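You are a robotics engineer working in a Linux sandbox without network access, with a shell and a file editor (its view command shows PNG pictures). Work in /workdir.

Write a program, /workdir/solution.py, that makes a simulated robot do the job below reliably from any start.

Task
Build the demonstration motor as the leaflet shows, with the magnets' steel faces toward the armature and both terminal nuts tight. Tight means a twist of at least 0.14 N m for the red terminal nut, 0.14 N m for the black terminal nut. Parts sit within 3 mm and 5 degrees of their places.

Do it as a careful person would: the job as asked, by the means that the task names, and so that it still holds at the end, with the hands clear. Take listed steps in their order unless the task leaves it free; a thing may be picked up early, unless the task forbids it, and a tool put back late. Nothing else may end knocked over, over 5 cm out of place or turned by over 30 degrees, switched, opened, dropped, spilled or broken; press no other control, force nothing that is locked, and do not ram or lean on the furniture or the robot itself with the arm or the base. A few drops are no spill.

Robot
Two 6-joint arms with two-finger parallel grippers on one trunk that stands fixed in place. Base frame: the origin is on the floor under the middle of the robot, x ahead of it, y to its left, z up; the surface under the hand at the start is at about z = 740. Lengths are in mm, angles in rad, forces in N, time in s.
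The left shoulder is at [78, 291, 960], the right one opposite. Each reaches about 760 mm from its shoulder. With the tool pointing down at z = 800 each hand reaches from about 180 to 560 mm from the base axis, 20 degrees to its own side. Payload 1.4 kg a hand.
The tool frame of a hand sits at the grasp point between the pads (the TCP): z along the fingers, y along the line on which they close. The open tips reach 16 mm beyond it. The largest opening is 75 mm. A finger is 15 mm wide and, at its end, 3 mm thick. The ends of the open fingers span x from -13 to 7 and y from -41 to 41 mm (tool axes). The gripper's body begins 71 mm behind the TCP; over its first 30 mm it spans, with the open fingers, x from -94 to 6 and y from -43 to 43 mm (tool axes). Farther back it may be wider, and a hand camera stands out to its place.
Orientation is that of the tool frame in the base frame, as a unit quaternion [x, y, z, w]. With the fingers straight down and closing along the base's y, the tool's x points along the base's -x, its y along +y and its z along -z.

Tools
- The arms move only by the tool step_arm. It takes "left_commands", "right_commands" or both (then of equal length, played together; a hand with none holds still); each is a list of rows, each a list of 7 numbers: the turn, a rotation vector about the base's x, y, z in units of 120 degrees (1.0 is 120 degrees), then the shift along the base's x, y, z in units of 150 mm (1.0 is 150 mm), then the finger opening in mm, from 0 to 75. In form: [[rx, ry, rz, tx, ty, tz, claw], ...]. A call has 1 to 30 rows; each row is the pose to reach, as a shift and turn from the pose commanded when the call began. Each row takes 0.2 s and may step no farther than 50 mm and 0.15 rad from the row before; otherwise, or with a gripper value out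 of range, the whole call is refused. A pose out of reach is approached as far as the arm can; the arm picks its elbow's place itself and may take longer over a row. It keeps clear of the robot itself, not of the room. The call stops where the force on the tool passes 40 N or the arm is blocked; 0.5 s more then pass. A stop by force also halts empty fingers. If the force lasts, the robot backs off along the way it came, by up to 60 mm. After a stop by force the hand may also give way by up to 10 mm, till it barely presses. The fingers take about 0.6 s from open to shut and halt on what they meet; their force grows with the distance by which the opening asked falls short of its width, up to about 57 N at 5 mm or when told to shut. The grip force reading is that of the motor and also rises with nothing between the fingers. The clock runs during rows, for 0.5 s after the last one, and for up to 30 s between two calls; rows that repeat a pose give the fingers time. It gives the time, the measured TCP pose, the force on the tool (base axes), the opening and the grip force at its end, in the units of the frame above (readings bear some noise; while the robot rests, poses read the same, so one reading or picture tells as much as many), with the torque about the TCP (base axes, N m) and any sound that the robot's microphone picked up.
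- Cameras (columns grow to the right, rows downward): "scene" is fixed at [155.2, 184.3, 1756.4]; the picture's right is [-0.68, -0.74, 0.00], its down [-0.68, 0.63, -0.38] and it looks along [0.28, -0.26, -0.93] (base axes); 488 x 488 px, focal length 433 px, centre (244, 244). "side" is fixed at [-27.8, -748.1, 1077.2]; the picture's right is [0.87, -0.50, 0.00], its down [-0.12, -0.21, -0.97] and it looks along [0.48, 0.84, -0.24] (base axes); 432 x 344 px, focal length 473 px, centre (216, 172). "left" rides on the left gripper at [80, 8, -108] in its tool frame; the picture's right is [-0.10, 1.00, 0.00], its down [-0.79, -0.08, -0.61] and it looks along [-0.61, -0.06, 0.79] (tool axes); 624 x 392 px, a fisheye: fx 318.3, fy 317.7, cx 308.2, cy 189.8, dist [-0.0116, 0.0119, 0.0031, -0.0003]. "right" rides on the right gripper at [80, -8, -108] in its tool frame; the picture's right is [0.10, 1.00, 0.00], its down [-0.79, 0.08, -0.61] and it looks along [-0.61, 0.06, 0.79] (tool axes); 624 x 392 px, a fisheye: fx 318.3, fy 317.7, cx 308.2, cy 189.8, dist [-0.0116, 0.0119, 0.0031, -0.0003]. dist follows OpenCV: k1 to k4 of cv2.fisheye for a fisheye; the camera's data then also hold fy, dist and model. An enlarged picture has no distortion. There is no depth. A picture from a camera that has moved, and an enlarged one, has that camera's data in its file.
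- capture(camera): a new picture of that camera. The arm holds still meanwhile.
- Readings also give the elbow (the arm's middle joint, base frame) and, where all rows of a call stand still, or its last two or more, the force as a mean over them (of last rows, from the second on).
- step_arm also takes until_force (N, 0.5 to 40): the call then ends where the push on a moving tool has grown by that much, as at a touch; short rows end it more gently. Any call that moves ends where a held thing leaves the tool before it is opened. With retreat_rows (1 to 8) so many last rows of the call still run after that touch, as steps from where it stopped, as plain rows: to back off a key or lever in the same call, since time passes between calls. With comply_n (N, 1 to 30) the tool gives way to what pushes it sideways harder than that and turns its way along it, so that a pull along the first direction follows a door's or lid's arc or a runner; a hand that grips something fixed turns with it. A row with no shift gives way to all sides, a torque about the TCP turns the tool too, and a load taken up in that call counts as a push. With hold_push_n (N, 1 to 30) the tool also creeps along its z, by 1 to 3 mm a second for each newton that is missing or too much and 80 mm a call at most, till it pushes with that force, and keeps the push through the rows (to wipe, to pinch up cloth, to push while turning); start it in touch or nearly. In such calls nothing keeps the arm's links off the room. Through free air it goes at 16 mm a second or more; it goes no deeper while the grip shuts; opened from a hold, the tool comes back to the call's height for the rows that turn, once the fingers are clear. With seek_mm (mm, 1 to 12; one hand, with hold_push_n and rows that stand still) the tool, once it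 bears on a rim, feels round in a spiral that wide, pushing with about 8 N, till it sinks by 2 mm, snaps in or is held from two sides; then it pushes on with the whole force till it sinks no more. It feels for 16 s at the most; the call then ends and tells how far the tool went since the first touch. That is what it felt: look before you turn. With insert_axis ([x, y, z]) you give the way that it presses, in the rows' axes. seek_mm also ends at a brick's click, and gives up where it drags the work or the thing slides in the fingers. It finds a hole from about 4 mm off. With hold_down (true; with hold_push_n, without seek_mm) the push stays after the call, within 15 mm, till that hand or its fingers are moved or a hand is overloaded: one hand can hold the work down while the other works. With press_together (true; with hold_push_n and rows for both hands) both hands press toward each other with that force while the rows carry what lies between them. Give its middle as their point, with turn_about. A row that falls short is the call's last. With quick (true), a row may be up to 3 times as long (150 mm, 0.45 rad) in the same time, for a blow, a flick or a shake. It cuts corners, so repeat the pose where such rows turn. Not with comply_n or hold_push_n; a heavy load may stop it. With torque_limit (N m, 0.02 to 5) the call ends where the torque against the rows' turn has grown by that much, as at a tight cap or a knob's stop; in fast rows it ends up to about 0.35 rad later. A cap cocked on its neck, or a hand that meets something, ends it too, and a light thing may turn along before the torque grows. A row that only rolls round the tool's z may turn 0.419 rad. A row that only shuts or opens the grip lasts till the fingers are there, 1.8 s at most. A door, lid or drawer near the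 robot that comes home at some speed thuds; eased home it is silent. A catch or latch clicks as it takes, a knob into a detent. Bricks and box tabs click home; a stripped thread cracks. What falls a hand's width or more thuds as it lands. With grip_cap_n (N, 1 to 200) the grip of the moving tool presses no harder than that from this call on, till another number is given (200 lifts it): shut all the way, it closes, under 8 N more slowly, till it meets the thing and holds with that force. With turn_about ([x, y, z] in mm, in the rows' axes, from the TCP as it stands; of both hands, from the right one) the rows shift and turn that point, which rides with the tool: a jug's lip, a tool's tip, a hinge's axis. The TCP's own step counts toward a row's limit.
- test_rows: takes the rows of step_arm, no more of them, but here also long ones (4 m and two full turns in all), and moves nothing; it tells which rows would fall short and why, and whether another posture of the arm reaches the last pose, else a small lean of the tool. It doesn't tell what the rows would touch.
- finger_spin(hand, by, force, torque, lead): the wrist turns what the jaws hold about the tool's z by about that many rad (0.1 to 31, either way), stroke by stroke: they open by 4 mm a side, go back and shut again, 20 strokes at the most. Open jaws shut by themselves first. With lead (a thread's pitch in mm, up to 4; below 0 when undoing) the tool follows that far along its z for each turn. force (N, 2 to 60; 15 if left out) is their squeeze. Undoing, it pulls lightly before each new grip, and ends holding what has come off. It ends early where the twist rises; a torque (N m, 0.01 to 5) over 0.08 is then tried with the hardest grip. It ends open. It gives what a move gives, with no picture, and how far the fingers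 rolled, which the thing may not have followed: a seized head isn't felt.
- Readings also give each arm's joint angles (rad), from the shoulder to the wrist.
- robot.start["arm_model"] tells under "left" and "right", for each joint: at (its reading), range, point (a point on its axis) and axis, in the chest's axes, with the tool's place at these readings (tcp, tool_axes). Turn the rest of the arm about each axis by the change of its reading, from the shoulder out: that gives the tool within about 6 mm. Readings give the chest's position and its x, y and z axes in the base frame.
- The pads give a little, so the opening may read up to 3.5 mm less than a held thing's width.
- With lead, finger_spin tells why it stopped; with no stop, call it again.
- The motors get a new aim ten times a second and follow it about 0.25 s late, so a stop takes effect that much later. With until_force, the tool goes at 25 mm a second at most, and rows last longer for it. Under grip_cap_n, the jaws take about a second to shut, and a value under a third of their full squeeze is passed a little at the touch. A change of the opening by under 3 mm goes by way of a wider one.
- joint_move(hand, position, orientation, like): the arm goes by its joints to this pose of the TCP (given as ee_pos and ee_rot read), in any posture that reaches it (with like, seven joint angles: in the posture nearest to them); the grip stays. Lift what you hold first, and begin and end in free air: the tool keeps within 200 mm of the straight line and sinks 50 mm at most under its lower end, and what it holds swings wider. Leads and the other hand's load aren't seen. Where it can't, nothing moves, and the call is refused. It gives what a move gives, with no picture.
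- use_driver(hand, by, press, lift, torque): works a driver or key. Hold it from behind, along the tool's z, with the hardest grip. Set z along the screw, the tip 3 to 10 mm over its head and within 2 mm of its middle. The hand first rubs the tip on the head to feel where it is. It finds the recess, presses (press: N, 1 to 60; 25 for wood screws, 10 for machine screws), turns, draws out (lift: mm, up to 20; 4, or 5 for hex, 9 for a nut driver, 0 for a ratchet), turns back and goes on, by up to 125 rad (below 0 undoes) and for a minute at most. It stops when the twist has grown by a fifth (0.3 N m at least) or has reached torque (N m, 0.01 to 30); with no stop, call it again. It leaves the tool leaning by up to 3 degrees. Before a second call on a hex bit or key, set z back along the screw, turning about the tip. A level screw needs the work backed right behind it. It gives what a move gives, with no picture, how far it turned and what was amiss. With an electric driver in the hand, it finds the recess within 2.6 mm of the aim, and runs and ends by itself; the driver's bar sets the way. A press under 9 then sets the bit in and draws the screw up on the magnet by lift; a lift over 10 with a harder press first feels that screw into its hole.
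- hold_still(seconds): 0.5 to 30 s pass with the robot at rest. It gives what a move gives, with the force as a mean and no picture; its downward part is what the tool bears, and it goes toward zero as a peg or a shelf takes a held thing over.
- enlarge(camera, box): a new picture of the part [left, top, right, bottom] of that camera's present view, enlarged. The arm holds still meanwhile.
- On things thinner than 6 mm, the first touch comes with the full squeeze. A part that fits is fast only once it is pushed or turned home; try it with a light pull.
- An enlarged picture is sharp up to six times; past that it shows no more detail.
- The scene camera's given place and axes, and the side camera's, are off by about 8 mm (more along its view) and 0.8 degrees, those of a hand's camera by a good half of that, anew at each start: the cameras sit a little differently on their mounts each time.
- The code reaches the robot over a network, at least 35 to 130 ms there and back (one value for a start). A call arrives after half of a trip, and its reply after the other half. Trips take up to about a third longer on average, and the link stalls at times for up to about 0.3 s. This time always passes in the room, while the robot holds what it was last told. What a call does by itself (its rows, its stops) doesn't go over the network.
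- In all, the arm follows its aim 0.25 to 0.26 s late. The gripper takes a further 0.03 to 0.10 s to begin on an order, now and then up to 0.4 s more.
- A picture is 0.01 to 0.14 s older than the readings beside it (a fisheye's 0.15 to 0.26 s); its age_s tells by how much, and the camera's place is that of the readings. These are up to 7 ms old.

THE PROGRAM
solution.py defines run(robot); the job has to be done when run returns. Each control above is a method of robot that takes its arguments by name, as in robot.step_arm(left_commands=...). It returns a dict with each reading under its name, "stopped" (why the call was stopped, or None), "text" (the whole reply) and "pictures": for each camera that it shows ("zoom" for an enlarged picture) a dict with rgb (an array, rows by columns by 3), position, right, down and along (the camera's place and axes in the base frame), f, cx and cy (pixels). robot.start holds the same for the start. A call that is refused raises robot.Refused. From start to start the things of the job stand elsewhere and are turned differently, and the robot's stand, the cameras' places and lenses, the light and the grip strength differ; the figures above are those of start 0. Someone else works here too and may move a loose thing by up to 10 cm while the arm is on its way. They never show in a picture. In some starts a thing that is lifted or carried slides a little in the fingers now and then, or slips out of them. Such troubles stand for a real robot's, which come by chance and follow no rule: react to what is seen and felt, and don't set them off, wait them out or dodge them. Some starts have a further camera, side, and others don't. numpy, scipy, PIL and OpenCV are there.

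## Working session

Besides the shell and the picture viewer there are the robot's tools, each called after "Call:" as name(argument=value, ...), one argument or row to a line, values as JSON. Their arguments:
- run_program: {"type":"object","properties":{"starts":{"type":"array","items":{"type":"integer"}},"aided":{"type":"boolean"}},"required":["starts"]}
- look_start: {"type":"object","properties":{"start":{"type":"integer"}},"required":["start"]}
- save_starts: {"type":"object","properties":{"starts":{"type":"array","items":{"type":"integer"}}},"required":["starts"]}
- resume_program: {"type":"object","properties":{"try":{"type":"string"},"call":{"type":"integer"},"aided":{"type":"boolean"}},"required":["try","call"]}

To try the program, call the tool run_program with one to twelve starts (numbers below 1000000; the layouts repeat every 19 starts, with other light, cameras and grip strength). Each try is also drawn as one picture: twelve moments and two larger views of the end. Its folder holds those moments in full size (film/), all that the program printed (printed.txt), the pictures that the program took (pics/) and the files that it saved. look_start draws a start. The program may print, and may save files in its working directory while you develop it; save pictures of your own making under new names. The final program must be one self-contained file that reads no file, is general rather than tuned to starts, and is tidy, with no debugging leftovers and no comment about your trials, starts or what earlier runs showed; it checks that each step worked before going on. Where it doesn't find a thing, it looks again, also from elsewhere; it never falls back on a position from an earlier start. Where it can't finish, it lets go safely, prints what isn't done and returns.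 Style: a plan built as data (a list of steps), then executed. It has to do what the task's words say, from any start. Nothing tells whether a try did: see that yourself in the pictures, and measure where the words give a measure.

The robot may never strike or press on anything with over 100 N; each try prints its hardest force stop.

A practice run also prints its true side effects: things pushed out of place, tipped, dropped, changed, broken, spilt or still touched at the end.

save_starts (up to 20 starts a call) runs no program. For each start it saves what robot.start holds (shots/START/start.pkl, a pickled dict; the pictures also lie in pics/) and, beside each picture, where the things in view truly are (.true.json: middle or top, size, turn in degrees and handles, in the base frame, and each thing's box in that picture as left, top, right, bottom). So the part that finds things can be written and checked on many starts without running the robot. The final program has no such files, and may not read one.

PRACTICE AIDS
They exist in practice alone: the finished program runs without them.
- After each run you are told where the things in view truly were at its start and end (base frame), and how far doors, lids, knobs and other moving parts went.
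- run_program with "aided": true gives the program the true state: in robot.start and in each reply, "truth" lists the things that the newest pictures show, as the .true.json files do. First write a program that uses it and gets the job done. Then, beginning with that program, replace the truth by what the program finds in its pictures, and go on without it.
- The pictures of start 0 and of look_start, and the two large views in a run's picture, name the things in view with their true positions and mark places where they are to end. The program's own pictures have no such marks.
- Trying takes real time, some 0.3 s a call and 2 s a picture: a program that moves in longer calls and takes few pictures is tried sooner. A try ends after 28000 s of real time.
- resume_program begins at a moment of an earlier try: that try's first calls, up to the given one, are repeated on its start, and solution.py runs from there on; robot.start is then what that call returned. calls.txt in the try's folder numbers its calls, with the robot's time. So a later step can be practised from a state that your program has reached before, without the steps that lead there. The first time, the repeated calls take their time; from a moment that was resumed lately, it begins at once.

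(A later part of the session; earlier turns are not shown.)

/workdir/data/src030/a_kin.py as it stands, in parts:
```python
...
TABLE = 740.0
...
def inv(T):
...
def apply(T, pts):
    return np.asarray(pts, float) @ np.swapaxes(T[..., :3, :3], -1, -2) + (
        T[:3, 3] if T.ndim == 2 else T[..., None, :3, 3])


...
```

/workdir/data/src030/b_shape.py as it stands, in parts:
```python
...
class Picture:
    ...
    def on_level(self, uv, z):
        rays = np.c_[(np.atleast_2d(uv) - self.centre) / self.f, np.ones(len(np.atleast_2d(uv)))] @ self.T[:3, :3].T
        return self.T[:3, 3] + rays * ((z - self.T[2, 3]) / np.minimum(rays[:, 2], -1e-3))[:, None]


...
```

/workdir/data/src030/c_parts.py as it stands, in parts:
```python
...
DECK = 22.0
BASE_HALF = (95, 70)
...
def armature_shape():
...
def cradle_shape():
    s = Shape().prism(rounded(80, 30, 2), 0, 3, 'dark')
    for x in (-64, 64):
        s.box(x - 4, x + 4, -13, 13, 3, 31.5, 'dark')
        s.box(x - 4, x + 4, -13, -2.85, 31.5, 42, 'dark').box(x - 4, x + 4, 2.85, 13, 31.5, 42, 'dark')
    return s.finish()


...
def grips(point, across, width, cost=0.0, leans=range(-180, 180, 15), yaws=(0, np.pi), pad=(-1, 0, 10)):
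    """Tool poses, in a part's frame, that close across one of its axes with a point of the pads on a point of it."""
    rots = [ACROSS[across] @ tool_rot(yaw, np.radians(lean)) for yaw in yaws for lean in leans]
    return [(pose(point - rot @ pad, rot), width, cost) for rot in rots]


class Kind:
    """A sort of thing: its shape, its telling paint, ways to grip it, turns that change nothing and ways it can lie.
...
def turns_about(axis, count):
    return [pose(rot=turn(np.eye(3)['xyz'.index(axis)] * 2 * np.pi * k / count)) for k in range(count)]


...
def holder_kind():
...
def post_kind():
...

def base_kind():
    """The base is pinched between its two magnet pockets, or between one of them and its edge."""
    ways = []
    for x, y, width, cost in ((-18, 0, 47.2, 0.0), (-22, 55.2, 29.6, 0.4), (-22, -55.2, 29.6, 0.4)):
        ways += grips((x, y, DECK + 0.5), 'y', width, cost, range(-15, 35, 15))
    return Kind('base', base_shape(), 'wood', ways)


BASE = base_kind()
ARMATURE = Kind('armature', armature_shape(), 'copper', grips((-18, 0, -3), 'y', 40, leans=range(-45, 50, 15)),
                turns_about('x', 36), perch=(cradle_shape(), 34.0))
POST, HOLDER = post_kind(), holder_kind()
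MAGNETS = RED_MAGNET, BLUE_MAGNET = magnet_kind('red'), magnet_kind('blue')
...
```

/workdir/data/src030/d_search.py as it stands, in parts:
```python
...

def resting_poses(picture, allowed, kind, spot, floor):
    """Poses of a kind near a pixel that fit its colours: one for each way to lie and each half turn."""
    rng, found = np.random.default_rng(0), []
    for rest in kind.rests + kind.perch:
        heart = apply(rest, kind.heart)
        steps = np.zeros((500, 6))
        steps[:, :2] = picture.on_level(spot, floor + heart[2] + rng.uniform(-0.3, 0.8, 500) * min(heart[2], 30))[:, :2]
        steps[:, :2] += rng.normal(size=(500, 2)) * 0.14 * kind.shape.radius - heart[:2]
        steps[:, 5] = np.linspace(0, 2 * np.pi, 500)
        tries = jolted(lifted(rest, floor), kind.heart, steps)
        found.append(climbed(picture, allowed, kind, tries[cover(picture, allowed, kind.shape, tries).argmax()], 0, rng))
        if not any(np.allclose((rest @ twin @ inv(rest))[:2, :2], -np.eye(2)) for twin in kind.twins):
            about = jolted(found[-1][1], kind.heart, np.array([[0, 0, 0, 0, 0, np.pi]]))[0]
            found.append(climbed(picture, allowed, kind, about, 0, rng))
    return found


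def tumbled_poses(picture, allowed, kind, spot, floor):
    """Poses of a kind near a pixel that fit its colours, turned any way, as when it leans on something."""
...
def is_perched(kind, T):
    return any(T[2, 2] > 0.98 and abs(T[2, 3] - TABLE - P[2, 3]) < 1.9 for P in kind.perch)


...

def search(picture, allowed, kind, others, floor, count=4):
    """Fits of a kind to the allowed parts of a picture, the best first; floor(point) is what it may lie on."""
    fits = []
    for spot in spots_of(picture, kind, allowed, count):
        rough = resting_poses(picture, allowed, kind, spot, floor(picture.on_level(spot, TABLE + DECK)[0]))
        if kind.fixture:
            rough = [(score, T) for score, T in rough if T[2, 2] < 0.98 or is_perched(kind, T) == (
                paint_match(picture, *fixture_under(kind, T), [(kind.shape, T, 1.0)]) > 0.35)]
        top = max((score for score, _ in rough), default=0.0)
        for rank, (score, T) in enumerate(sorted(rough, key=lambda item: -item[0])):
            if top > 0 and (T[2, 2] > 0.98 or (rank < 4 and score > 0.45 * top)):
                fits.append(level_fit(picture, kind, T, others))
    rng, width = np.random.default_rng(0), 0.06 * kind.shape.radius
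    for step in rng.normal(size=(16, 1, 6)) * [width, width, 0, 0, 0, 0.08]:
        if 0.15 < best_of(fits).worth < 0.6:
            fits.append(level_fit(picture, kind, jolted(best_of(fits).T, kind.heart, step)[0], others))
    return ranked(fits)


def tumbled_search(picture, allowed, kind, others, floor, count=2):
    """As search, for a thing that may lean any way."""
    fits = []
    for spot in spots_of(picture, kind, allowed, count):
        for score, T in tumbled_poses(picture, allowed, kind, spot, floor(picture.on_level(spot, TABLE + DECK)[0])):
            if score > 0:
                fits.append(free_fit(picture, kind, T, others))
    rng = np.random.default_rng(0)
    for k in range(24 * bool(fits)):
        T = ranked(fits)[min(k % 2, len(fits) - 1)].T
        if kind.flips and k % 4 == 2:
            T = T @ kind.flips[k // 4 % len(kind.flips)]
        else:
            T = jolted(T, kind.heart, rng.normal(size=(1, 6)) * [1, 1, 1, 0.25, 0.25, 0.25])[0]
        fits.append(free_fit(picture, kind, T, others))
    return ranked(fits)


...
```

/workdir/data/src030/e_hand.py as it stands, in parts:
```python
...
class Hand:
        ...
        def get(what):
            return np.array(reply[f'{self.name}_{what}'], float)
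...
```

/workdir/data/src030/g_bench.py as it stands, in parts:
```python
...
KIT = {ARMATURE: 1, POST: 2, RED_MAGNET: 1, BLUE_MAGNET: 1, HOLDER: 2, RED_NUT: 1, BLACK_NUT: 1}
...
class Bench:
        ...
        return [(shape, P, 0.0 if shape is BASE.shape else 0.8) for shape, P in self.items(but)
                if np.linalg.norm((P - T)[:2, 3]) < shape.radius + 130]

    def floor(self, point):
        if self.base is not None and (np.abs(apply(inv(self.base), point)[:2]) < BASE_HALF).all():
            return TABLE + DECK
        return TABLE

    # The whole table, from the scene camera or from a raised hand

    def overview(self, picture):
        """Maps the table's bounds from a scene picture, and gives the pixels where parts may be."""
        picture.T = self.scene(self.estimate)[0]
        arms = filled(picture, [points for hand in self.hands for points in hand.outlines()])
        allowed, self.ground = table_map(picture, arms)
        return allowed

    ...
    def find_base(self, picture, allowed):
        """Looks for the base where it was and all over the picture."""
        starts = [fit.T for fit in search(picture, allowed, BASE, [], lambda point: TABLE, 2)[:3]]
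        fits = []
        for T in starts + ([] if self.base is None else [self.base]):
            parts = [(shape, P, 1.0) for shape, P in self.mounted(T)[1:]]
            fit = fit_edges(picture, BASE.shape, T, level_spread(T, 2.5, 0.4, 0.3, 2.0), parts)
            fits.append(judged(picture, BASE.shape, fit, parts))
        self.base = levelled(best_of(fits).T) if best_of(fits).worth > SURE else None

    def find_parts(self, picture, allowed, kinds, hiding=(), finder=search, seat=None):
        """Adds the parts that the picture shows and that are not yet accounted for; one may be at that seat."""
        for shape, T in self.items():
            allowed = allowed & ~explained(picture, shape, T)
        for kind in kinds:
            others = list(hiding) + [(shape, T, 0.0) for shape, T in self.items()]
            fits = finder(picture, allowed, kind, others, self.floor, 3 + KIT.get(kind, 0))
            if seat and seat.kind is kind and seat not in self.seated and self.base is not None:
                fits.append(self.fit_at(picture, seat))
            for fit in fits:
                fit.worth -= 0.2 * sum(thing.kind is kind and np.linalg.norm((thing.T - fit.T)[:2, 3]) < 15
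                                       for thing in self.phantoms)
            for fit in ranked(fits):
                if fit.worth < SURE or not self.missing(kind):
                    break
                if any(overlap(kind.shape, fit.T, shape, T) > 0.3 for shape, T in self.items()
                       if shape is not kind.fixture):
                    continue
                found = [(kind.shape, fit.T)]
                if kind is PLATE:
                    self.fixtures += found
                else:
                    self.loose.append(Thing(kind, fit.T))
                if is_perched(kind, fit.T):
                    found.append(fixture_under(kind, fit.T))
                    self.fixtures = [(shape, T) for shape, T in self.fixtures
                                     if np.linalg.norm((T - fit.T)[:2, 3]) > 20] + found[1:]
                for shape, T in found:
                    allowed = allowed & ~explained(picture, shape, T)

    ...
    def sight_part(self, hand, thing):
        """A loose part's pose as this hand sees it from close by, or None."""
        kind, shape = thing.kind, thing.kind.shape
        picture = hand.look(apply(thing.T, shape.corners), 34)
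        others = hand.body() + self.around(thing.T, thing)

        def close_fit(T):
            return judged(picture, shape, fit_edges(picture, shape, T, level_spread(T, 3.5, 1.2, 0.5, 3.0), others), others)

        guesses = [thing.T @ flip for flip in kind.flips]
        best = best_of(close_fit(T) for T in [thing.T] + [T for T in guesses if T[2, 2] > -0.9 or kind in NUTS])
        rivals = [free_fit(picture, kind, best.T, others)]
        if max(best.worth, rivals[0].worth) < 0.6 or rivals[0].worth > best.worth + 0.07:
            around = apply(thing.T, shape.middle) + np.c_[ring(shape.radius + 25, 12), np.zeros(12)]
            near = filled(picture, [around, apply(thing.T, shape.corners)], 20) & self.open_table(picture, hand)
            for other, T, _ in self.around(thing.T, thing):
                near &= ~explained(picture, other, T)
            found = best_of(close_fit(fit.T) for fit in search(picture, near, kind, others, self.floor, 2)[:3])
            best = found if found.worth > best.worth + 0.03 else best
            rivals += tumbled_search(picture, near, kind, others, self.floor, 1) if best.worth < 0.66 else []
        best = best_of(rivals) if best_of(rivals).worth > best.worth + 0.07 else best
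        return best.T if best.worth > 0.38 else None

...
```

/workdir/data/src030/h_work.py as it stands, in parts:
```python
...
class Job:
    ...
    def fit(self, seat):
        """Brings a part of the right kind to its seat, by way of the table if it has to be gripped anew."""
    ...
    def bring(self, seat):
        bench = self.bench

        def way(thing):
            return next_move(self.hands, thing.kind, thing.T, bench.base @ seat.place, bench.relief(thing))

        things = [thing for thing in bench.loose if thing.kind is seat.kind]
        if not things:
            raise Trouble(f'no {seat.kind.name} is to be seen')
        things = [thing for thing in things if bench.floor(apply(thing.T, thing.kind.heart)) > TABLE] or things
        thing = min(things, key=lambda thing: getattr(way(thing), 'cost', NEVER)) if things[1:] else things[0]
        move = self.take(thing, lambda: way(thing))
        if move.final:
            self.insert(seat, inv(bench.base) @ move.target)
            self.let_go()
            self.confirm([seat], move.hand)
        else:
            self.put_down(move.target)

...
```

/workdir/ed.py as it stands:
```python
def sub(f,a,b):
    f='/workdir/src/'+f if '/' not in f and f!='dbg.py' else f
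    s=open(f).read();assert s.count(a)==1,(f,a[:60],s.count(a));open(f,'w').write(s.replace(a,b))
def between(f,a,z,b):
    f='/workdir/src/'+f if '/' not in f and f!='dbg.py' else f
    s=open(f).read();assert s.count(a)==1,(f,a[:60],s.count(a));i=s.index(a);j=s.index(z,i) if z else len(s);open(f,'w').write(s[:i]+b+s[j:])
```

View /workdir/pics/m.png

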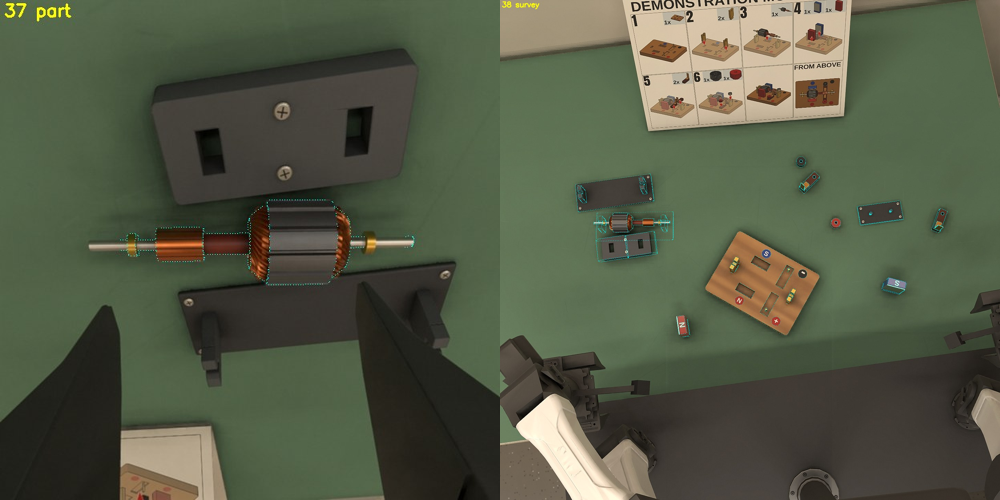

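```bash
cd /workdir; python3 - <<'E'
from ed import *
f='src/d_search.py'
sub(f,'''def resting_poses(picture, allowed, kind, spot, floor):''','''def resting_poses(picture, allowed, kind, spot, floor, rests):''')
sub(f,"for rest in kind.rests + kind.perch:","for rest in rests:")
sub(f,'''def search(picture, allowed, kind, others, floor, count=4):
    """Fits of a kind to the allowed parts of a picture, the best first; floor(point) is what it may lie on."""''','''def search(picture, allowed, kind, others, support, count=4):
    """Fits of a kind to the allowed parts of a picture, the best first.

    support(kind, point) gives the height of what it may lie on there, and its poses on a fixture."""''')
sub(f,'''        rough = resting_poses(picture, allowed, kind, spot, floor(picture.on_level(spot, TABLE + DECK)[0]))
        if kind.fixture:''','''        floor, perch = support(kind, picture.on_level(spot, TABLE + DECK)[0])
        rough = resting_poses(picture, allowed, kind, spot, floor, kind.rests + perch)
        if perch:''')
sub(f,"def tumbled_search(picture, allowed, kind, others, floor, count=2):","def tumbled_search(picture, allowed, kind, others, support, count=2):")
sub(f,'''        for score, T in tumbled_poses(picture, allowed, kind, spot, floor(picture.on_level(spot, TABLE + DECK)[0])):
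''','''        floor = support(kind, picture.on_level(spot, TABLE + DECK)[0])[0]
        for score, T in tumbled_poses(picture, allowed, kind, spot, floor):
''')
f='src/g_bench.py'
between(f,'    def floor(self, point):','    # The whole table','''    def on_base(self, point):
        return self.base is not None and (np.abs(apply(inv(self.base), point)[:2]) < BASE_HALF).all()

    def support(self, kind, point):
        """The height on which a kind may lie near a point, and its poses on a fixture if one may be there."""
        known = [np.linalg.norm(T[:2, 3] - point[:2]) for shape, T in self.fixtures if shape is kind.fixture]
        perch = kind.perch if len(known) < KIT.get(kind, 1) or min(known) < 32 else []
        return TABLE + DECK * (kind is not BASE and self.on_base(point)), perch

''')
sub(f,"search(picture, allowed, BASE, [], lambda point: TABLE, 2)","search(picture, allowed, BASE, [], self.support, 2)")
sub(f,"others, self.floor, 3 + KIT","others, self.support, 3 + KIT")
sub(f,"others, self.floor, 2)","others, self.support, 2)")
sub(f,"others, self.floor, 1)","others, self.support, 1)")
sub(f,"                if is_perched(kind, fit.T):\n","                if is_perched(kind, fit.T) and self.support(kind, fit.T[:3, 3])[1]:\n")
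sub('src/h_work.py',"bench.floor(apply(thing.T, thing.kind.heart)) > TABLE","bench.on_base(apply(thing.T, thing.kind.heart))")
sub('src/c_parts.py','''ARMATURE = Kind('armature', armature_shape(), 'copper', grips((-18, 0, -3), 'y', 40, leans=range(-45, 50, 15)),
                turns_about('x', 36), perch=(cradle_shape(), 34.0))
POST, HOLDER = post_kind(), holder_kind()''','''ARMATURE, POST, HOLDER = armature_kind(), post_kind(), holder_kind()''')
sub('src/c_parts.py','''def base_kind():''','''def armature_kind():
    ways = []
    for z, cost in ((-3, 0.0), (0, 2.0), (3, 5.0)):
        ways += grips((-18, 0, z), 'y', 40, cost, range(-45, 50, 15))
    return Kind('armature', armature_shape(), 'copper', ways, turns_about('x', 36), perch=(cradle_shape(), 34.0))


def base_kind():''')
E
grep -n "floor" src/g_bench.py src/h_work.py; F="s/np.float64//g; s/'[a-z]\{4\} [-0-9,]*',\? \?//g"; ./lg.sh 033_start53 1 900 | sed -n '/== lay/,/== put a/p' | grep -v "^ ins" | sed "$F" | cut -c1-150 | head -50
```

```text
== lay the armature in the posts c127 t293 cpu86
 part v31 w0.56 s0.65 n402 (([581.4, 333.2, 773.]), ([-4.9, -0.9, -1. , -0. , 0.6, 0.5]))
 took armature left z[0.2 0. -1.] w40.0 op39.2 cost0.0 final True slack[1.7 0.4 1.7 0. -0.3 -0.1] t318
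 STOP stopped in row 9 (left hand): the held thing left the tool; the commanded pose is now the measured one
lay the armature in the posts: stopped in row 9 (left hand): the held thing left the tool; the commanded pose is now the measured one
 survey v33 c152 base (([354.2, 4.3]), -72) [] wanted []
 part v34 w0.17 s0.31 n360 None
lay the armature in the posts: the armature is not where it was
 survey v35 c169 base (([354.2, 4.3]), -72) ['arme 505,225 lying'] wanted []
 part v36 w0.64 s0.70 n335 (([502.8, 224.5, 759.8]), ([0.2, -4.1, 0.9, -0. , -0.4, 0.4]))
 part v37 w0.62 s0.69 n332 (([502.9, 225.4, 757.7]), ([-0.9, 1.6, -1.2, 0. , 0.3, 0.]))
 STOP stopped in row 6 (left hand): the held thing left the tool; the commanded pose is now the measured one
lay the armature in the posts: stopped in row 6 (left hand): the held thing left the tool; the commanded pose is now the measured one
 survey v38 c194 base (([354.2, 4.3]), -72) ['arme 501,223 lying'] wanted []
 part v39 w0.52 s0.59 n373 (([500.6, 223.5, 758.4]), ([-0.7, -1. , 1.3, 0. , -0.4, -0.5]))
 took armature left z[-0.1 0. -1.] w40.0 op39.3 cost1.4 final True slack[-0.3 0.4 0.8 0. -0.5 -0.2] t458
 travel lag [-2.7 1.1 -9.8]
 OFFER armature [0. 0.] True
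 seat v46 w0.51 s0.58 n419 ('armat', ([-1.1, -0.2, 0.1, -0.1, -0.1, 0.1]), True, [(0.51), (0.51), (0.51), (0.35)])
== stand the blue magnet at S c216 t480 cpu139
 part v47 w0.75 s0.84 n240 (([339. , 149.1, 740.3]), ([-0.4, -0.3, 0.5, 0.2, -0. , -0.3]))
 took blue magnet left z[-0. 0.3 -1.] w35.6 op35.7 cost0.6 final True slack[-0.1 0.3 1.5 0.1 -0.1 -0.1] t495
 OFFER blue magnet [-5. 7.] True
 seat v54 w0.84 s0.91 n186 (([-0. , 0.1, -0.3, 0.4, -0. , 0.4]), True, [(0.84), (0.83), (0.83), (0.83), (0.45), (0.45), (
== stand the red magnet at N c238 t522 cpu142
 part v55 w0.74 s0.84 n301 (([674.5, -303.4, 739.7]), ([1. , -1.4, -0.2, -0.1, -0.1, 0.4]))
 took red magnet right z[0.7 -0.3 -0.7] w35.6 op35.6 cost2.3 final True slack[1.5 0. 0.9 -0.2 -0.4 0.1] t543
 travel lag [-2.6 -5. -9.1]
 down err [-7. 7.9 18.6]
 STOP stopped in row 2 (right hand): the force on the tool passed its limit at 59 N (the readings are from after the stop) (hand on the robot's body);
 OFFER red magnet [0. 0.] TROUBLE
stand the red magnet at N: stopped in row 2 (right hand): the force on the tool passed its limit at 59 N (the readings are from after the stop) (hand 
 put_down
 travel lag [12.8 5.8 1.2]
 survey v63 c279 base (([354.2, 4.3]), -72) [] wanted []
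 travel lag [10.9 3.1 1.3]
 part v64 w0.85 s0.91 n308 (([508.7, 8.3, 739.8]), ([0.3, -0.6, -0. , -0.3, -0.1, -0.6]))
 down err [14.8 14.4 24.5]
stand the red magnet at N: the fingers did not close on the red magnet as they should
 travel lag [13.1 5.4 1.]
 survey v65 c300 base (([354.2, 4.3]), -72) [] wanted []
 part v66 w0.70 s0.74 n308 (([508.6, 8.7, 739.4]), ([-0. , 0.2, -0.4, 0. , 0. , -0.2]))
 took red magnet left z[-0. -0.5 -0.9] w35.6 op35.7 cost4.0 final False slack[-1.5 0.5 -0.6 -0.4 0.1 0.4] t643
 put_down
 down err [-0.5 0.7 3.4]
 part v69 w0.67 s0.88 n239 (([307.4, 164.2, 740.7]), ([-2.6, -0.8, 0.8, 0.2, 0.1, -1.]))
 took red magnet left z[0. 0.3 -1.] w35.6 op35.7 cost0.6 final True slack[-0.5 0.5 1.1 -0.1 0.3 0.4] t671
 OFFER red magnet [5. -7.] False
 OFFER red magnet [-5. -7.] True
 seat v78 w0.72 s0.95 n164 ('red m', ([0.2, -0.2, 0. , 0.6, 0.2, -0.4]), True, [(0.72), (0.72), (0.71), (0.68), (0.31), (0.38), (0
```

```bash
cd /workdir && ls && wc -l src/*.py && cat mk.sh
```

```text
__pycache__
an4.py
an7.py
cal.pkl
cal1.py
cal2.py
cal3.py
cal4.py
cal5.py
cal7.pkl
data
dbg.py
dev.py
drop.py
ed.py
exp1.py
exp2.py
exp3.py
exp4.py
exp7.py
exphead.py
fing.py
fing2.py
ft.py
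geo.py
lay.py
lg.sh
mk.sh
mont.py
parts1.py
pics
r1.py
r10.py
r2.py
r3.py
r4.py
r5.py
r6.py
r7.py
r8.py
r9.py
rect.py
replay.py
rp.py
runs
shots
solution.py
src
start0
t1.py
t10.py
t11.py
t12.py
t13.py
t14.py
t15.py
t16.py
t17.py
t18.py
t19.py
t2.out
t2.py
t20.py
t21.py
t22.py
t3.py
t4.py
t5.py
t6.py
t7.py
t8.py
t8b.py
t9.py
vm.py
x5.py
x6.py
x7.py
x8.py
xa.py
xhead.py
xr.py
   163 src/a_kin.py
   393 src/b_shape.py
   214 src/c_parts.py
   127 src/d_calib.py
    38 src/d_relief.py
   241 src/d_search.py
   286 src/e_hand.py
   218 src/f_plan.py
   213 src/g_bench.py
   491 src/h_work.py
    60 src/i_run.py
  2444 total
#!/bin/sh
# mk.sh: final build; mk.sh d: with debug log
cd /workdir && cat src/*.py > solution.py && { [ -z "$1" ] || cat dbg.py >> solution.py; } && python3 -m py_compile solution.py
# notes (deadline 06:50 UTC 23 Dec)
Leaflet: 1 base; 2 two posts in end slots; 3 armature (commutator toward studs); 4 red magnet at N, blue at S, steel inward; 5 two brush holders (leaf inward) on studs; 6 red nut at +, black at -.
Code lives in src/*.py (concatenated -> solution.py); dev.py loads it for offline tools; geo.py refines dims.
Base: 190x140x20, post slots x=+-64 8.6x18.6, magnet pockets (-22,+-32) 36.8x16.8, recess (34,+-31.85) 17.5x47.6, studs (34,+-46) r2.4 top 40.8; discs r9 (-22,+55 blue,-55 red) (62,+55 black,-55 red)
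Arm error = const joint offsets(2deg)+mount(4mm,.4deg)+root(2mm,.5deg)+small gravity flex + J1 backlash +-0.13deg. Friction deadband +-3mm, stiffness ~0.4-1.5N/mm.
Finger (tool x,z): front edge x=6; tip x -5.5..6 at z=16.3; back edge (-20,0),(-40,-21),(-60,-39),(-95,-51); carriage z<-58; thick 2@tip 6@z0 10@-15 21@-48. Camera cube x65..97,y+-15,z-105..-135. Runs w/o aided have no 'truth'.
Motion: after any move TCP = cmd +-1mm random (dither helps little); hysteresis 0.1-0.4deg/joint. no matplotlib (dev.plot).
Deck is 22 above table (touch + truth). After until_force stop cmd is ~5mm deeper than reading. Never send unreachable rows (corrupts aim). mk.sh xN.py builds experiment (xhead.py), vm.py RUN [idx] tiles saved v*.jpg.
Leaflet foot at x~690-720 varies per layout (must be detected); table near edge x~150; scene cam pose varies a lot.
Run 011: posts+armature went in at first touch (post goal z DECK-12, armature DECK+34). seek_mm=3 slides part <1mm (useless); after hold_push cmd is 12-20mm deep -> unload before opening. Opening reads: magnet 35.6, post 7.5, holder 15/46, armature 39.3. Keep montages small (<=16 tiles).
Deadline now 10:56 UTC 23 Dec
Run 012: magnet pocket 8 deep OK. seek_mm=9 (push 6) seated magnet 2/3 from 2-3mm off. Dead band systematic (reversal up->down: +2-3mm outward, z lag 3.5). Vertical stiffness ~0.4N/mm. Left arm would not go down at (230,0) (keeps clear of robot) -> use test_rows / model the stand. Post left the fingers during many taps/spirals (cause unknown).
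```

```bash
cd /workdir && cat src/a_kin.py src/e_hand.py
```

```text
from contextlib import suppress

import numpy as np
import cv2
from scipy import ndimage
from scipy.spatial.transform import Rotation

HANDS = ('left', 'right')
TABLE = 740.0
UP = np.array([0.0, 0.0, 1.0])


# ----------------------------------------------------------------------------
# Rigid poses (4 x 4 matrices, mm)
# ----------------------------------------------------------------------------

def pose(p=(0, 0, 0), rot=None):
    T = np.eye(4)
    T[:3, 3] = p
    if rot is not None:
        T[:3, :3] = rot
    return T


def turn(v):
    return Rotation.from_rotvec(v).as_matrix()


def turn_of(rot):
    return Rotation.from_matrix(rot).as_rotvec()


def flat(x, y, yaw, z=TABLE):
    return pose((x, y, z), turn((0, 0, yaw)))


def yaw_of(T):
    return np.arctan2(T[1, 0] - T[0, 1], T[0, 0] + T[1, 1])


def inv(T):
    out = np.zeros_like(T)
    rot = np.swapaxes(T[..., :3, :3], -1, -2)
    out[..., :3, :3] = rot
    out[..., :3, 3] = -(rot @ T[..., :3, 3:])[..., 0]
    out[..., 3, 3] = 1
    return out


def apply(T, pts):
    return np.asarray(pts, float) @ np.swapaxes(T[..., :3, :3], -1, -2) + (
        T[:3, 3] if T.ndim == 2 else T[..., None, :3, 3])


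def nudge(v):
    """The pose of a shift v[:3] and a turn v[3:]."""
    return pose(v[:3], turn(v[3:]))


def gap(A, B):
    """The shift and turn, in A's own axes, that lead from A to B."""
    D = inv(A) @ B
    return np.r_[D[:3, 3], turn_of(D[:3, :3])]


def lifted(T, dz):
    out = T.copy()
    out[..., 2, 3] += dz
    return out


def backed(tool, distance):
    """A tool pose drawn back from a grip: upward, as far as that is along the pads."""
    return pose(distance * unit(UP - tool[2, 1] * tool[:3, 1])) @ tool


def wrap(a):
    return (a + np.pi) % (2 * np.pi) - np.pi


def unit(v):
    v = np.asarray(v, float)
    return v / np.maximum(np.linalg.norm(v, axis=-1, keepdims=True), 1e-12)


def tool_rot(yaw, lean=0.0, roll=0.0):
    """Fingers down, the camera behind as seen along yaw; lean tips the fingers forward."""
    return turn((0, 0, yaw)) @ turn((0, -lean, 0)) @ turn((roll, 0, 0)) @ np.diag([-1.0, 1.0, -1.0])


# ----------------------------------------------------------------------------
# Arm kinematics
# ----------------------------------------------------------------------------

class Chain:
    """The six moving joints of an arm, from the robot's own description."""

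    MOVING = [0, 1, 3, 4, 5, 6]

    def __init__(self, model, chest):
        self.axes = unit(np.array(model['axis'])[self.MOVING])
        self.points = np.array(model['point'], float)[self.MOVING] + chest
        self.range = np.array(model['range'])[self.MOVING]
        self.home = pose(np.array(model['tcp']) + chest,
                         Rotation.from_matrix(np.array(model['tool_axes']).T).as_matrix())
        for j, angle in enumerate(np.array(model['at'])[self.MOVING]):
            back = self.joint(j, -angle)
            self.axes[j + 1:] = self.axes[j + 1:] @ back[:3, :3].T
            self.points[j + 1:] = apply(back, self.points[j + 1:])
            self.home = back @ self.home
        self.axes = np.round(self.axes)
        self.home[:3, :3] = np.round(self.home[:3, :3])
        p = self.points
        self.foot = np.array([p[0, 0], p[0, 1], p[1, 2]])
        wrist = np.array([p[5, 0], p[4, 1], p[4, 2]])
        self.tool_offset = apply(inv(self.home), wrist)
        self.shoulder_out = p[1, 0] - p[0, 0]
        self.links = [np.linalg.norm(v) for v in (p[2] - p[1], p[3] - p[2], wrist - p[3])]
        self.crook = np.arctan2(p[2, 0] - p[3, 0], p[3, 2] - p[2, 2])

    def joint(self, j, angle):
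        rot = turn(self.axes[j] * angle)
        return pose(self.points[j] - rot @ self.points[j], rot)

    def frames(self, q):
        out = [np.eye(4)]
        for j in range(6):
            out.append(out[-1] @ self.joint(j, q[j]))
        return out

    def forward(self, q):
        return self.frames(q)[-1] @ self.home

    def jacobian(self, q):
        """Shift of the TCP and turn of the tool, in base axes, for each joint."""
        frames = self.frames(q)
        tcp = (frames[-1] @ self.home)[:3, 3]
        axes = np.array([frames[j][:3, :3] @ self.axes[j] for j in range(6)])
        points = np.array([apply(frames[j], self.points[j]) for j in range(6)])
        return np.c_[np.cross(axes, tcp - points), axes].T

    def inverse(self, T):
        """Elbow-up joint angles for poses T, and how far (rad) they keep from the nearest limit."""
        x, z = T[..., :3, 0], T[..., :3, 2]
        w = T[..., :3, 3] + T[..., :3, :3] @ self.tool_offset - self.foot
        heading = np.arctan2(w[..., 1], w[..., 0])
        c, s = np.cos(heading), np.sin(heading)
        side = self.axes[0, 2]
        z_out, z_across = c * z[..., 0] + s * z[..., 1], c * z[..., 1] - s * z[..., 0]
        pitch = np.arctan2(z_out, z[..., 2]) % (2 * np.pi)
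        q5 = np.arccos(np.clip(side * z_across, -1, 1))
        hinge = np.stack([np.cos(pitch) * c, np.cos(pitch) * s, -np.sin(pitch)], -1)
        q6 = side * np.arctan2((np.cross(hinge, x) * z).sum(-1), (hinge * x).sum(-1))
        a, b, d = self.links
        out = np.hypot(w[..., 0], w[..., 1]) - self.shoulder_out - d * np.sin(pitch)
        up = w[..., 2] - d * np.cos(pitch)
        cos_bend = (out ** 2 + up ** 2 - a * a - b * b) / (2 * a * b)
        bend = np.arccos(np.clip(cos_bend, -1, 1))
        q2 = np.arctan2(out, up) - np.arctan2(b * np.sin(bend), a + b * np.cos(bend))
        q3 = bend + self.crook
        q = np.stack([side * heading, q2, q3, pitch - q2 - q3, q5, q6], -1)
        room = np.minimum(q - self.range[:, 0], self.range[:, 1] - q).min(-1)
        return q, np.minimum(room, 0.5 * (bend - 0.25) + np.minimum(1 - cos_bend, 0))


# ----------------------------------------------------------------------------
# One arm with its gripper and camera
# ----------------------------------------------------------------------------

class Trouble(Exception):
    """Something did not go as planned, and the step has to look again."""


class OutOfReach(Trouble):
    """The arm cannot go where it was meant to."""


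PARKING = ((126, 32, -25), (150, 38, -20), (170, 40, -15), (200, 50, -10), (240, 60, 0))


class Hand:
    def __init__(self, robot, name, estimate):
        self.robot, self.name = robot, name
        self.side = 1 if name == 'left' else -1
        self.chain = Chain(robot.start['arm_model'][name], np.array(robot.start['chest position']))
        self.read(robot.start)
        self.aim, self.claw, self.parked, self.failures = self.reading, 75.0, False, []
        mount = inv(self.reading) @ Picture(robot.start['pictures'][name]).told
        self.arm = TrueArm(estimate, self.chain, mount)

    def read(self, reply):
        def get(what):
            return np.array(reply[f'{self.name}_{what}'], float)
        self.reading = pose(get('ee_pos'), Rotation.from_quat(get('ee_rot')).as_matrix())
        self.q = self.chain.inverse(self.reading)[0]
        self.opening, self.moment = float(get('opening')), get('moment')
        return reply

    @property
    def tool(self):
        """Where the tool truly is."""
        return self.arm.tool(self.q)

    @property
    def camera(self):
        return self.tool @ self.arm.est.value[self.arm.mount]

    def body(self):
        """The gripper's shapes where they hide things from a camera."""
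        tool = self.tool
        return [(PALM, tool, 2.0)] + [(finger, tool @ pose((0, side * self.opening / 2, 0)), 1.3)
                                      for side, finger in FINGERS.items()]

    def outlines(self):
        """Sets of points whose hulls hold the gripper and the links."""
        chain, frames = self.chain, self.chain.frames(self.q)
        joints = [apply(frames[j], chain.points[j]) for j in range(1, 5)]
        ball = 60.0 * np.vstack([np.eye(3), -np.eye(3), unit(np.mgrid[-1:2:2, -1:2:2, -1:2:2].reshape(3, -1).T)])
        links = [np.vstack([a + ball, b + ball]) for a, b in zip(joints, joints[1:])]
        return links + [(apply(self.tool, gripper(0, 75))[:, None] + 0.3 * ball).reshape(-1, 3)]

    def rows(self, path, claws):
        rows, last = [], np.zeros(3)
        for P, claw in zip(path, claws):
            twist = turn_of(P[:3, :3] @ self.aim[:3, :3].T)
            last = min(twist, twist - 2 * np.pi * unit(twist), key=lambda v: np.linalg.norm(v - last))
            rows.append([float(v) for v in (*last / np.radians(120), *(P[:3, 3] - self.aim[:3, 3]) / 150, min(claw, 75))])
        return {f'{self.name}_commands': rows}

    def play(self, path, claws=None, **options):
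        """Sends motor poses as rows, and tells whether they ran to their end without meeting a torque limit.

        self.aim follows the pose that the robot was last told."""
        steps, last = [], self.aim
        for P, claw in zip(path, [self.claw] * len(path) if claws is None else claws):
            step = gap(last, P)
            count = int(max(np.linalg.norm(step[:3]) / 48, np.linalg.norm(step[3:]) / 0.147)) + 1
            steps += [(last @ nudge(step * (k + 1) / count), claw) for k in range(count)]
            last = P
        self.parked = False
        for first in range(0, len(steps), 30):
            reply = self.read(self.robot.step_arm(**self.rows(*zip(*steps[first:first + 30])), **options))
            self.aim, self.claw = steps[first:first + 30][-1]
            if reply['stopped']:
                self.aim = self.reading
                if 'torque grew' in reply['stopped']:
                    return False
                raise Trouble(reply['stopped'])
        return True

    def motor(self, T):
        return self.chain.forward(self.arm.angles(T))

    def follow(self, path, **options):
        """Goes through these true poses, one to a row."""
        return self.play([self.motor(T) for T in path], **options)

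    def paced(self, path, step=38.0):
        """Rows from the present aim along a dense path of motor poses, with gentle ends."""
        path = [self.aim] + list(path)
        steps = np.array([gap(A, B) for A, B in zip(path, path[1:])])
        cost = np.maximum(np.linalg.norm(steps[:, :3], axis=1) / step, np.linalg.norm(steps[:, 3:], axis=1) / 0.125)
        along = np.r_[0, np.cumsum(cost + 1e-9)]
        count = int(np.ceil(along[-1])) + 1
        pace = np.minimum(1.0, 0.5 * np.minimum(np.arange(1, count + 1), np.arange(count, 0, -1)))
        rows = []
        for s in np.cumsum(pace) / pace.sum() * along[-1]:
            k = min(np.searchsorted(along, s) - 1, len(steps) - 1)
            rows.append(path[k] @ nudge(steps[k] * (s - along[k]) / (along[k + 1] - along[k])))
        return rows

    def slide(self, *path, step=25.0):
        """Goes straight from one true pose to the next."""
        rows = self.paced([self.motor(T) for T in path], step)
        self.play(rows + rows[-1:])

    def descend(self, T, heights, step=4.0):
        """Comes down to T by way of these heights above it, making up at each for how the arm trails."""
        trim = np.zeros(3)
        for height in heights:
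            self.slide(pose(trim) @ backed(T, height), step=step)
            trim += np.clip(backed(T, height)[:3, 3] - self.tool[:3, 3], -8, 8)
        return trim

    def bend(self, angles, **options):
        """Goes through these motor angles, one set to a row."""
        return self.play([self.chain.forward(q) for q in angles], **options)

    def lag(self):
        return self.chain.inverse(self.aim)[0] - self.q

    def raised(self, q, height):
        """Motor angles with the tool higher: straight up as far as the arm reaches, then from the shoulder."""
        if height <= 0:
            return q
        steps = np.linspace(0, height, 12)
        poses = np.repeat(self.chain.forward(q)[None], len(steps), 0)
        poses[:, 2, 3] += steps
        angles, room = self.chain.inverse(poses)
        k = int(np.cumprod(room[1:] > min(0.06, room[0]) - 1e-3).sum())
        q = angles[k] if k else q.copy()
        q[1] -= (height - steps[k]) / abs(self.chain.jacobian(q)[2, 1])
        return q

    def rise(self, height, step=12.0):
        q = self.chain.inverse(self.aim)[0]
        self.play(self.paced([self.chain.forward(self.raised(q, h)) for h in np.linspace(0, height, 6)[1:]], step))

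    def route(self, q0, q1, points, relief, margin=14, headroom=18):
        """Motor angles from q0 to q1 that lift these points of the tool over what stands on the table."""
        line = [q0 + s * (q1 - q0) for s in np.linspace(0, 1, 31)]
        lift, path = np.zeros(len(line)), line
        for _ in range(3):
            tools = np.array([self.arm.tool(q) for q in path])
            need = ndimage.maximum_filter1d(lift + headroom - relief.clearance(apply(tools, points), margin), 3)
            need = np.minimum(np.maximum.accumulate(need), np.maximum.accumulate(need[::-1])[::-1])
            if (need < lift + 2).all():
                break
            lift = np.clip(np.maximum(lift, need), 0, 160)
            path = [self.raised(q, h) for q, h in zip(line, lift)]
        up = [self.raised(q0, h) for h in np.linspace(0, lift[0], 6)[1:-1]]
        down = [self.raised(q1, h) for h in np.linspace(lift[-1], 0, 6)[1:]]
        return up + path + down

    def way_to(self, T, relief, points, then=()):
        """Rows to the true pose T over whatever is in the way, if the arm can follow them and go on to the poses then."""
        path = self.route(self.chain.inverse(self.aim)[0], self.arm.angles(T), points, relief)
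        rows = self.paced([self.chain.forward(q) for q in path])
        tested = [rows[int(k)] for k in np.linspace(0, len(rows) - 1, min(len(rows), 30 - len(then)))]
        tested += [self.motor(P) for P in then]
        if 'every row is in reach' not in self.robot.test_rows(**self.rows(tested, [self.claw] * len(tested)))['text']:
            self.failures.append(T)
            raise OutOfReach(f'the {self.name} arm does not reach there')
        return rows

    def travel(self, T, relief, claw=None, load=np.zeros((0, 3)), then=()):
        claw = self.claw if claw is None else claw
        rows = self.way_to(T, relief, np.vstack([gripper(0, min(75, max(claw, self.opening))), load]), then)
        rows += rows[-1:] * 2
        self.play(rows, [self.claw if k < 3 < len(rows) - 4 else claw for k in range(len(rows))])
        if np.linalg.norm(gap(self.aim, self.reading)[:3]) > 28:
            self.aim = self.reading
            self.failures.append(T)
            raise OutOfReach(f'the {self.name} arm fell short')

    def park(self, relief):
        """Tucks the hand in beside its shoulder, out of the way of the other arm and of the scene camera."""
        for x, y, z in PARKING:
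            with suppress(OutOfReach):
                if not self.parked:
                    self.travel(pose(self.chain.foot + [x, self.side * y, z], tool_rot(self.side * 1.55)), relief)
                    self.parked = True

    def shut(self, force=200):
        self.play([self.aim] * 4, [0.0] * 4, grip_cap_n=force)

    def release(self, play):
        """Takes the strain off the arm, and opens the fingers by so much."""
        claw = min(75.0, self.opening + play)
        self.play([self.reading] * 6, [self.claw] * 3 + [claw] * 3)

    def vantage(self, point, distance, relief, yaw=0.0, lean=0.25, roll=0.0):
        """A pose within reach and clear of things, from which the hand's camera faces a point."""
        ahead = unit((point - self.chain.foot) * [1, 1, 0])
        rot = tool_rot(np.arctan2(ahead[1], ahead[0]) + yaw, lean, roll)
        place = point - rot @ (distance * unit([-0.45, 0, 1]) + self.arm.est.value[self.arm.mount][:3, 3])
        shifts = [(back, up) for back in range(-60, 260, 10) for up in range(-40, 100, 10)]
        poses = np.array([pose(place - back * ahead + up * UP, rot) for back, up in shifts])
        good = (self.arm.room(poses)[1] > 0.08) & (relief.clearance(apply(poses, gripper(0, 75)), 30) > 15)
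        return poses[np.where(good, np.linalg.norm(shifts, axis=1), np.inf).argmin()] if good.any() else None

    def look(self, points, border=12):
        """An enlarged picture of these points from the hand's camera."""
        rays = apply(inv(self.camera), points)
        angle = np.arctan2(np.linalg.norm(rays[:, :2], axis=1), rays[:, 2])
        data = self.robot.start['pictures'][self.name]
        uv = unit(rays[:, :2]) * angle[:, None] * data['f'] + [data['cx'], data['cy']]
        picture = enlarged(self.robot, self.name, uv, border, 330)
        picture.T = self.camera
        return picture


def enlarged(robot, camera, uv, border, widest):
    """An enlarged picture of a square around these pixels of the camera."""
    first = robot.start['pictures'][camera]['rgb']
    size = np.array(np.shape(first)[1::-1])
    low, high = np.clip(uv.min(0), 0, size), np.clip(uv.max(0), 0, size)
    width = int(np.clip((high - low).max() + 2 * border, size[0] / 6, widest))
    corner = np.clip((low + high - width) / 2, 0, size - width).astype(int)
    box = [int(v) for v in (*corner, *corner + width)]
    return Picture(robot.enlarge(camera=camera, box=box)['pictures']['zoom'], white_balance(first))


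def mosaic(robot, count=3):
    """The scene camera's whole view, put together from enlarged pieces of equal exposure."""
    first = robot.start['pictures']['scene']['rgb']
    rows, columns = np.shape(first)[:2]
    du, dv = (columns - 2) // count, (rows - 2) // count
    boxes = [[i * du, j * dv, (i + 1) * du + 2, (j + 1) * dv + 2] for j in range(count) for i in range(count)]
    pieces = [robot.enlarge(camera='scene', box=box)['pictures']['zoom'] for box in boxes]
    corners = np.rint([(pieces[0]['cy'] - p['cy'], pieces[0]['cx'] - p['cx']) for p in pieces]).astype(int)
    whole = np.zeros((*(corners[-1] + np.shape(pieces[-1]['rgb'])[:2]), 3), np.float32)
    for piece, (j, i) in zip(pieces, corners):
        rgb = np.asarray(piece['rgb'], np.float32) + 0.01
        patch = whole[j:j + rgb.shape[0], i:i + rgb.shape[1]]
        shared = patch > 0
        patch[:] = rgb * (patch[shared].sum() / rgb[shared].sum() if shared.any() else 1.0)
    return Picture(dict(pieces[0], rgb=whole), white_balance(first))


class Load:
    """A part in a hand; grip is the tool's pose in the part's frame."""

    def __init__(self, hand, kind, grip):
        self.hand, self.kind, self.grip, self.width = hand, kind, grip, hand.opening
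        self.cov = self.at_pads((1.2, 0.7, 0.8), 0.5)

    @property
    def T(self):
        return self.hand.tool @ inv(self.grip)

    def at_pads(self, shift, twist_deg):
        """A covariance of the part's pose that is given in the tool's axes, about the middle of the pads."""
        return carried(spread(shift, twist_deg), pose((0, 0, -10)) @ inv(self.grip))

    def points(self):
        return apply(inv(self.grip), self.kind.shape.p[::5])

    def is_held(self):
        return self.hand.claw == 0 and self.hand.opening > max(3.0, 0.4 * self.width)

    def refit(self, picture, others):
        """Measures how the part sits between the fingers, where it may have slid; tells whether it is seen."""
        if not self.is_held():
            raise Trouble(f'the {self.kind.name} has left the fingers')
        shape, others, tool = self.kind.shape, self.hand.body() + others, self.hand.tool
        down = tool[:3, :3] @ unit(-tool[2, :3] * [1, 0, 1])

        def fitted(T, cov):
            return fit_edges(picture, shape, T, cov, others)

        fit = fitted(self.T, self.cov)
        slid = max((fitted(pose(way * down) @ self.T, self.at_pads((3.0, 0.7, 3.0), (0.5, 6.0, 0.5)))
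                    for way in ((0, -6, 6, 12, 18, 24) if fit.share < 0.72 else (0, 5))), key=lambda fit: fit.share)
        if slid.share > fit.share + 0.14:
            fit = fitted(slid.T, self.at_pads((1.2, 0.7, 1.2), (0.5, 3.0, 0.5)))
        if fit.share > 0.4:
            self.grip, self.cov = inv(fit.T) @ tool, fit.cov + self.at_pads(0.15, 0.15)
        return fit.share > 0.4
```

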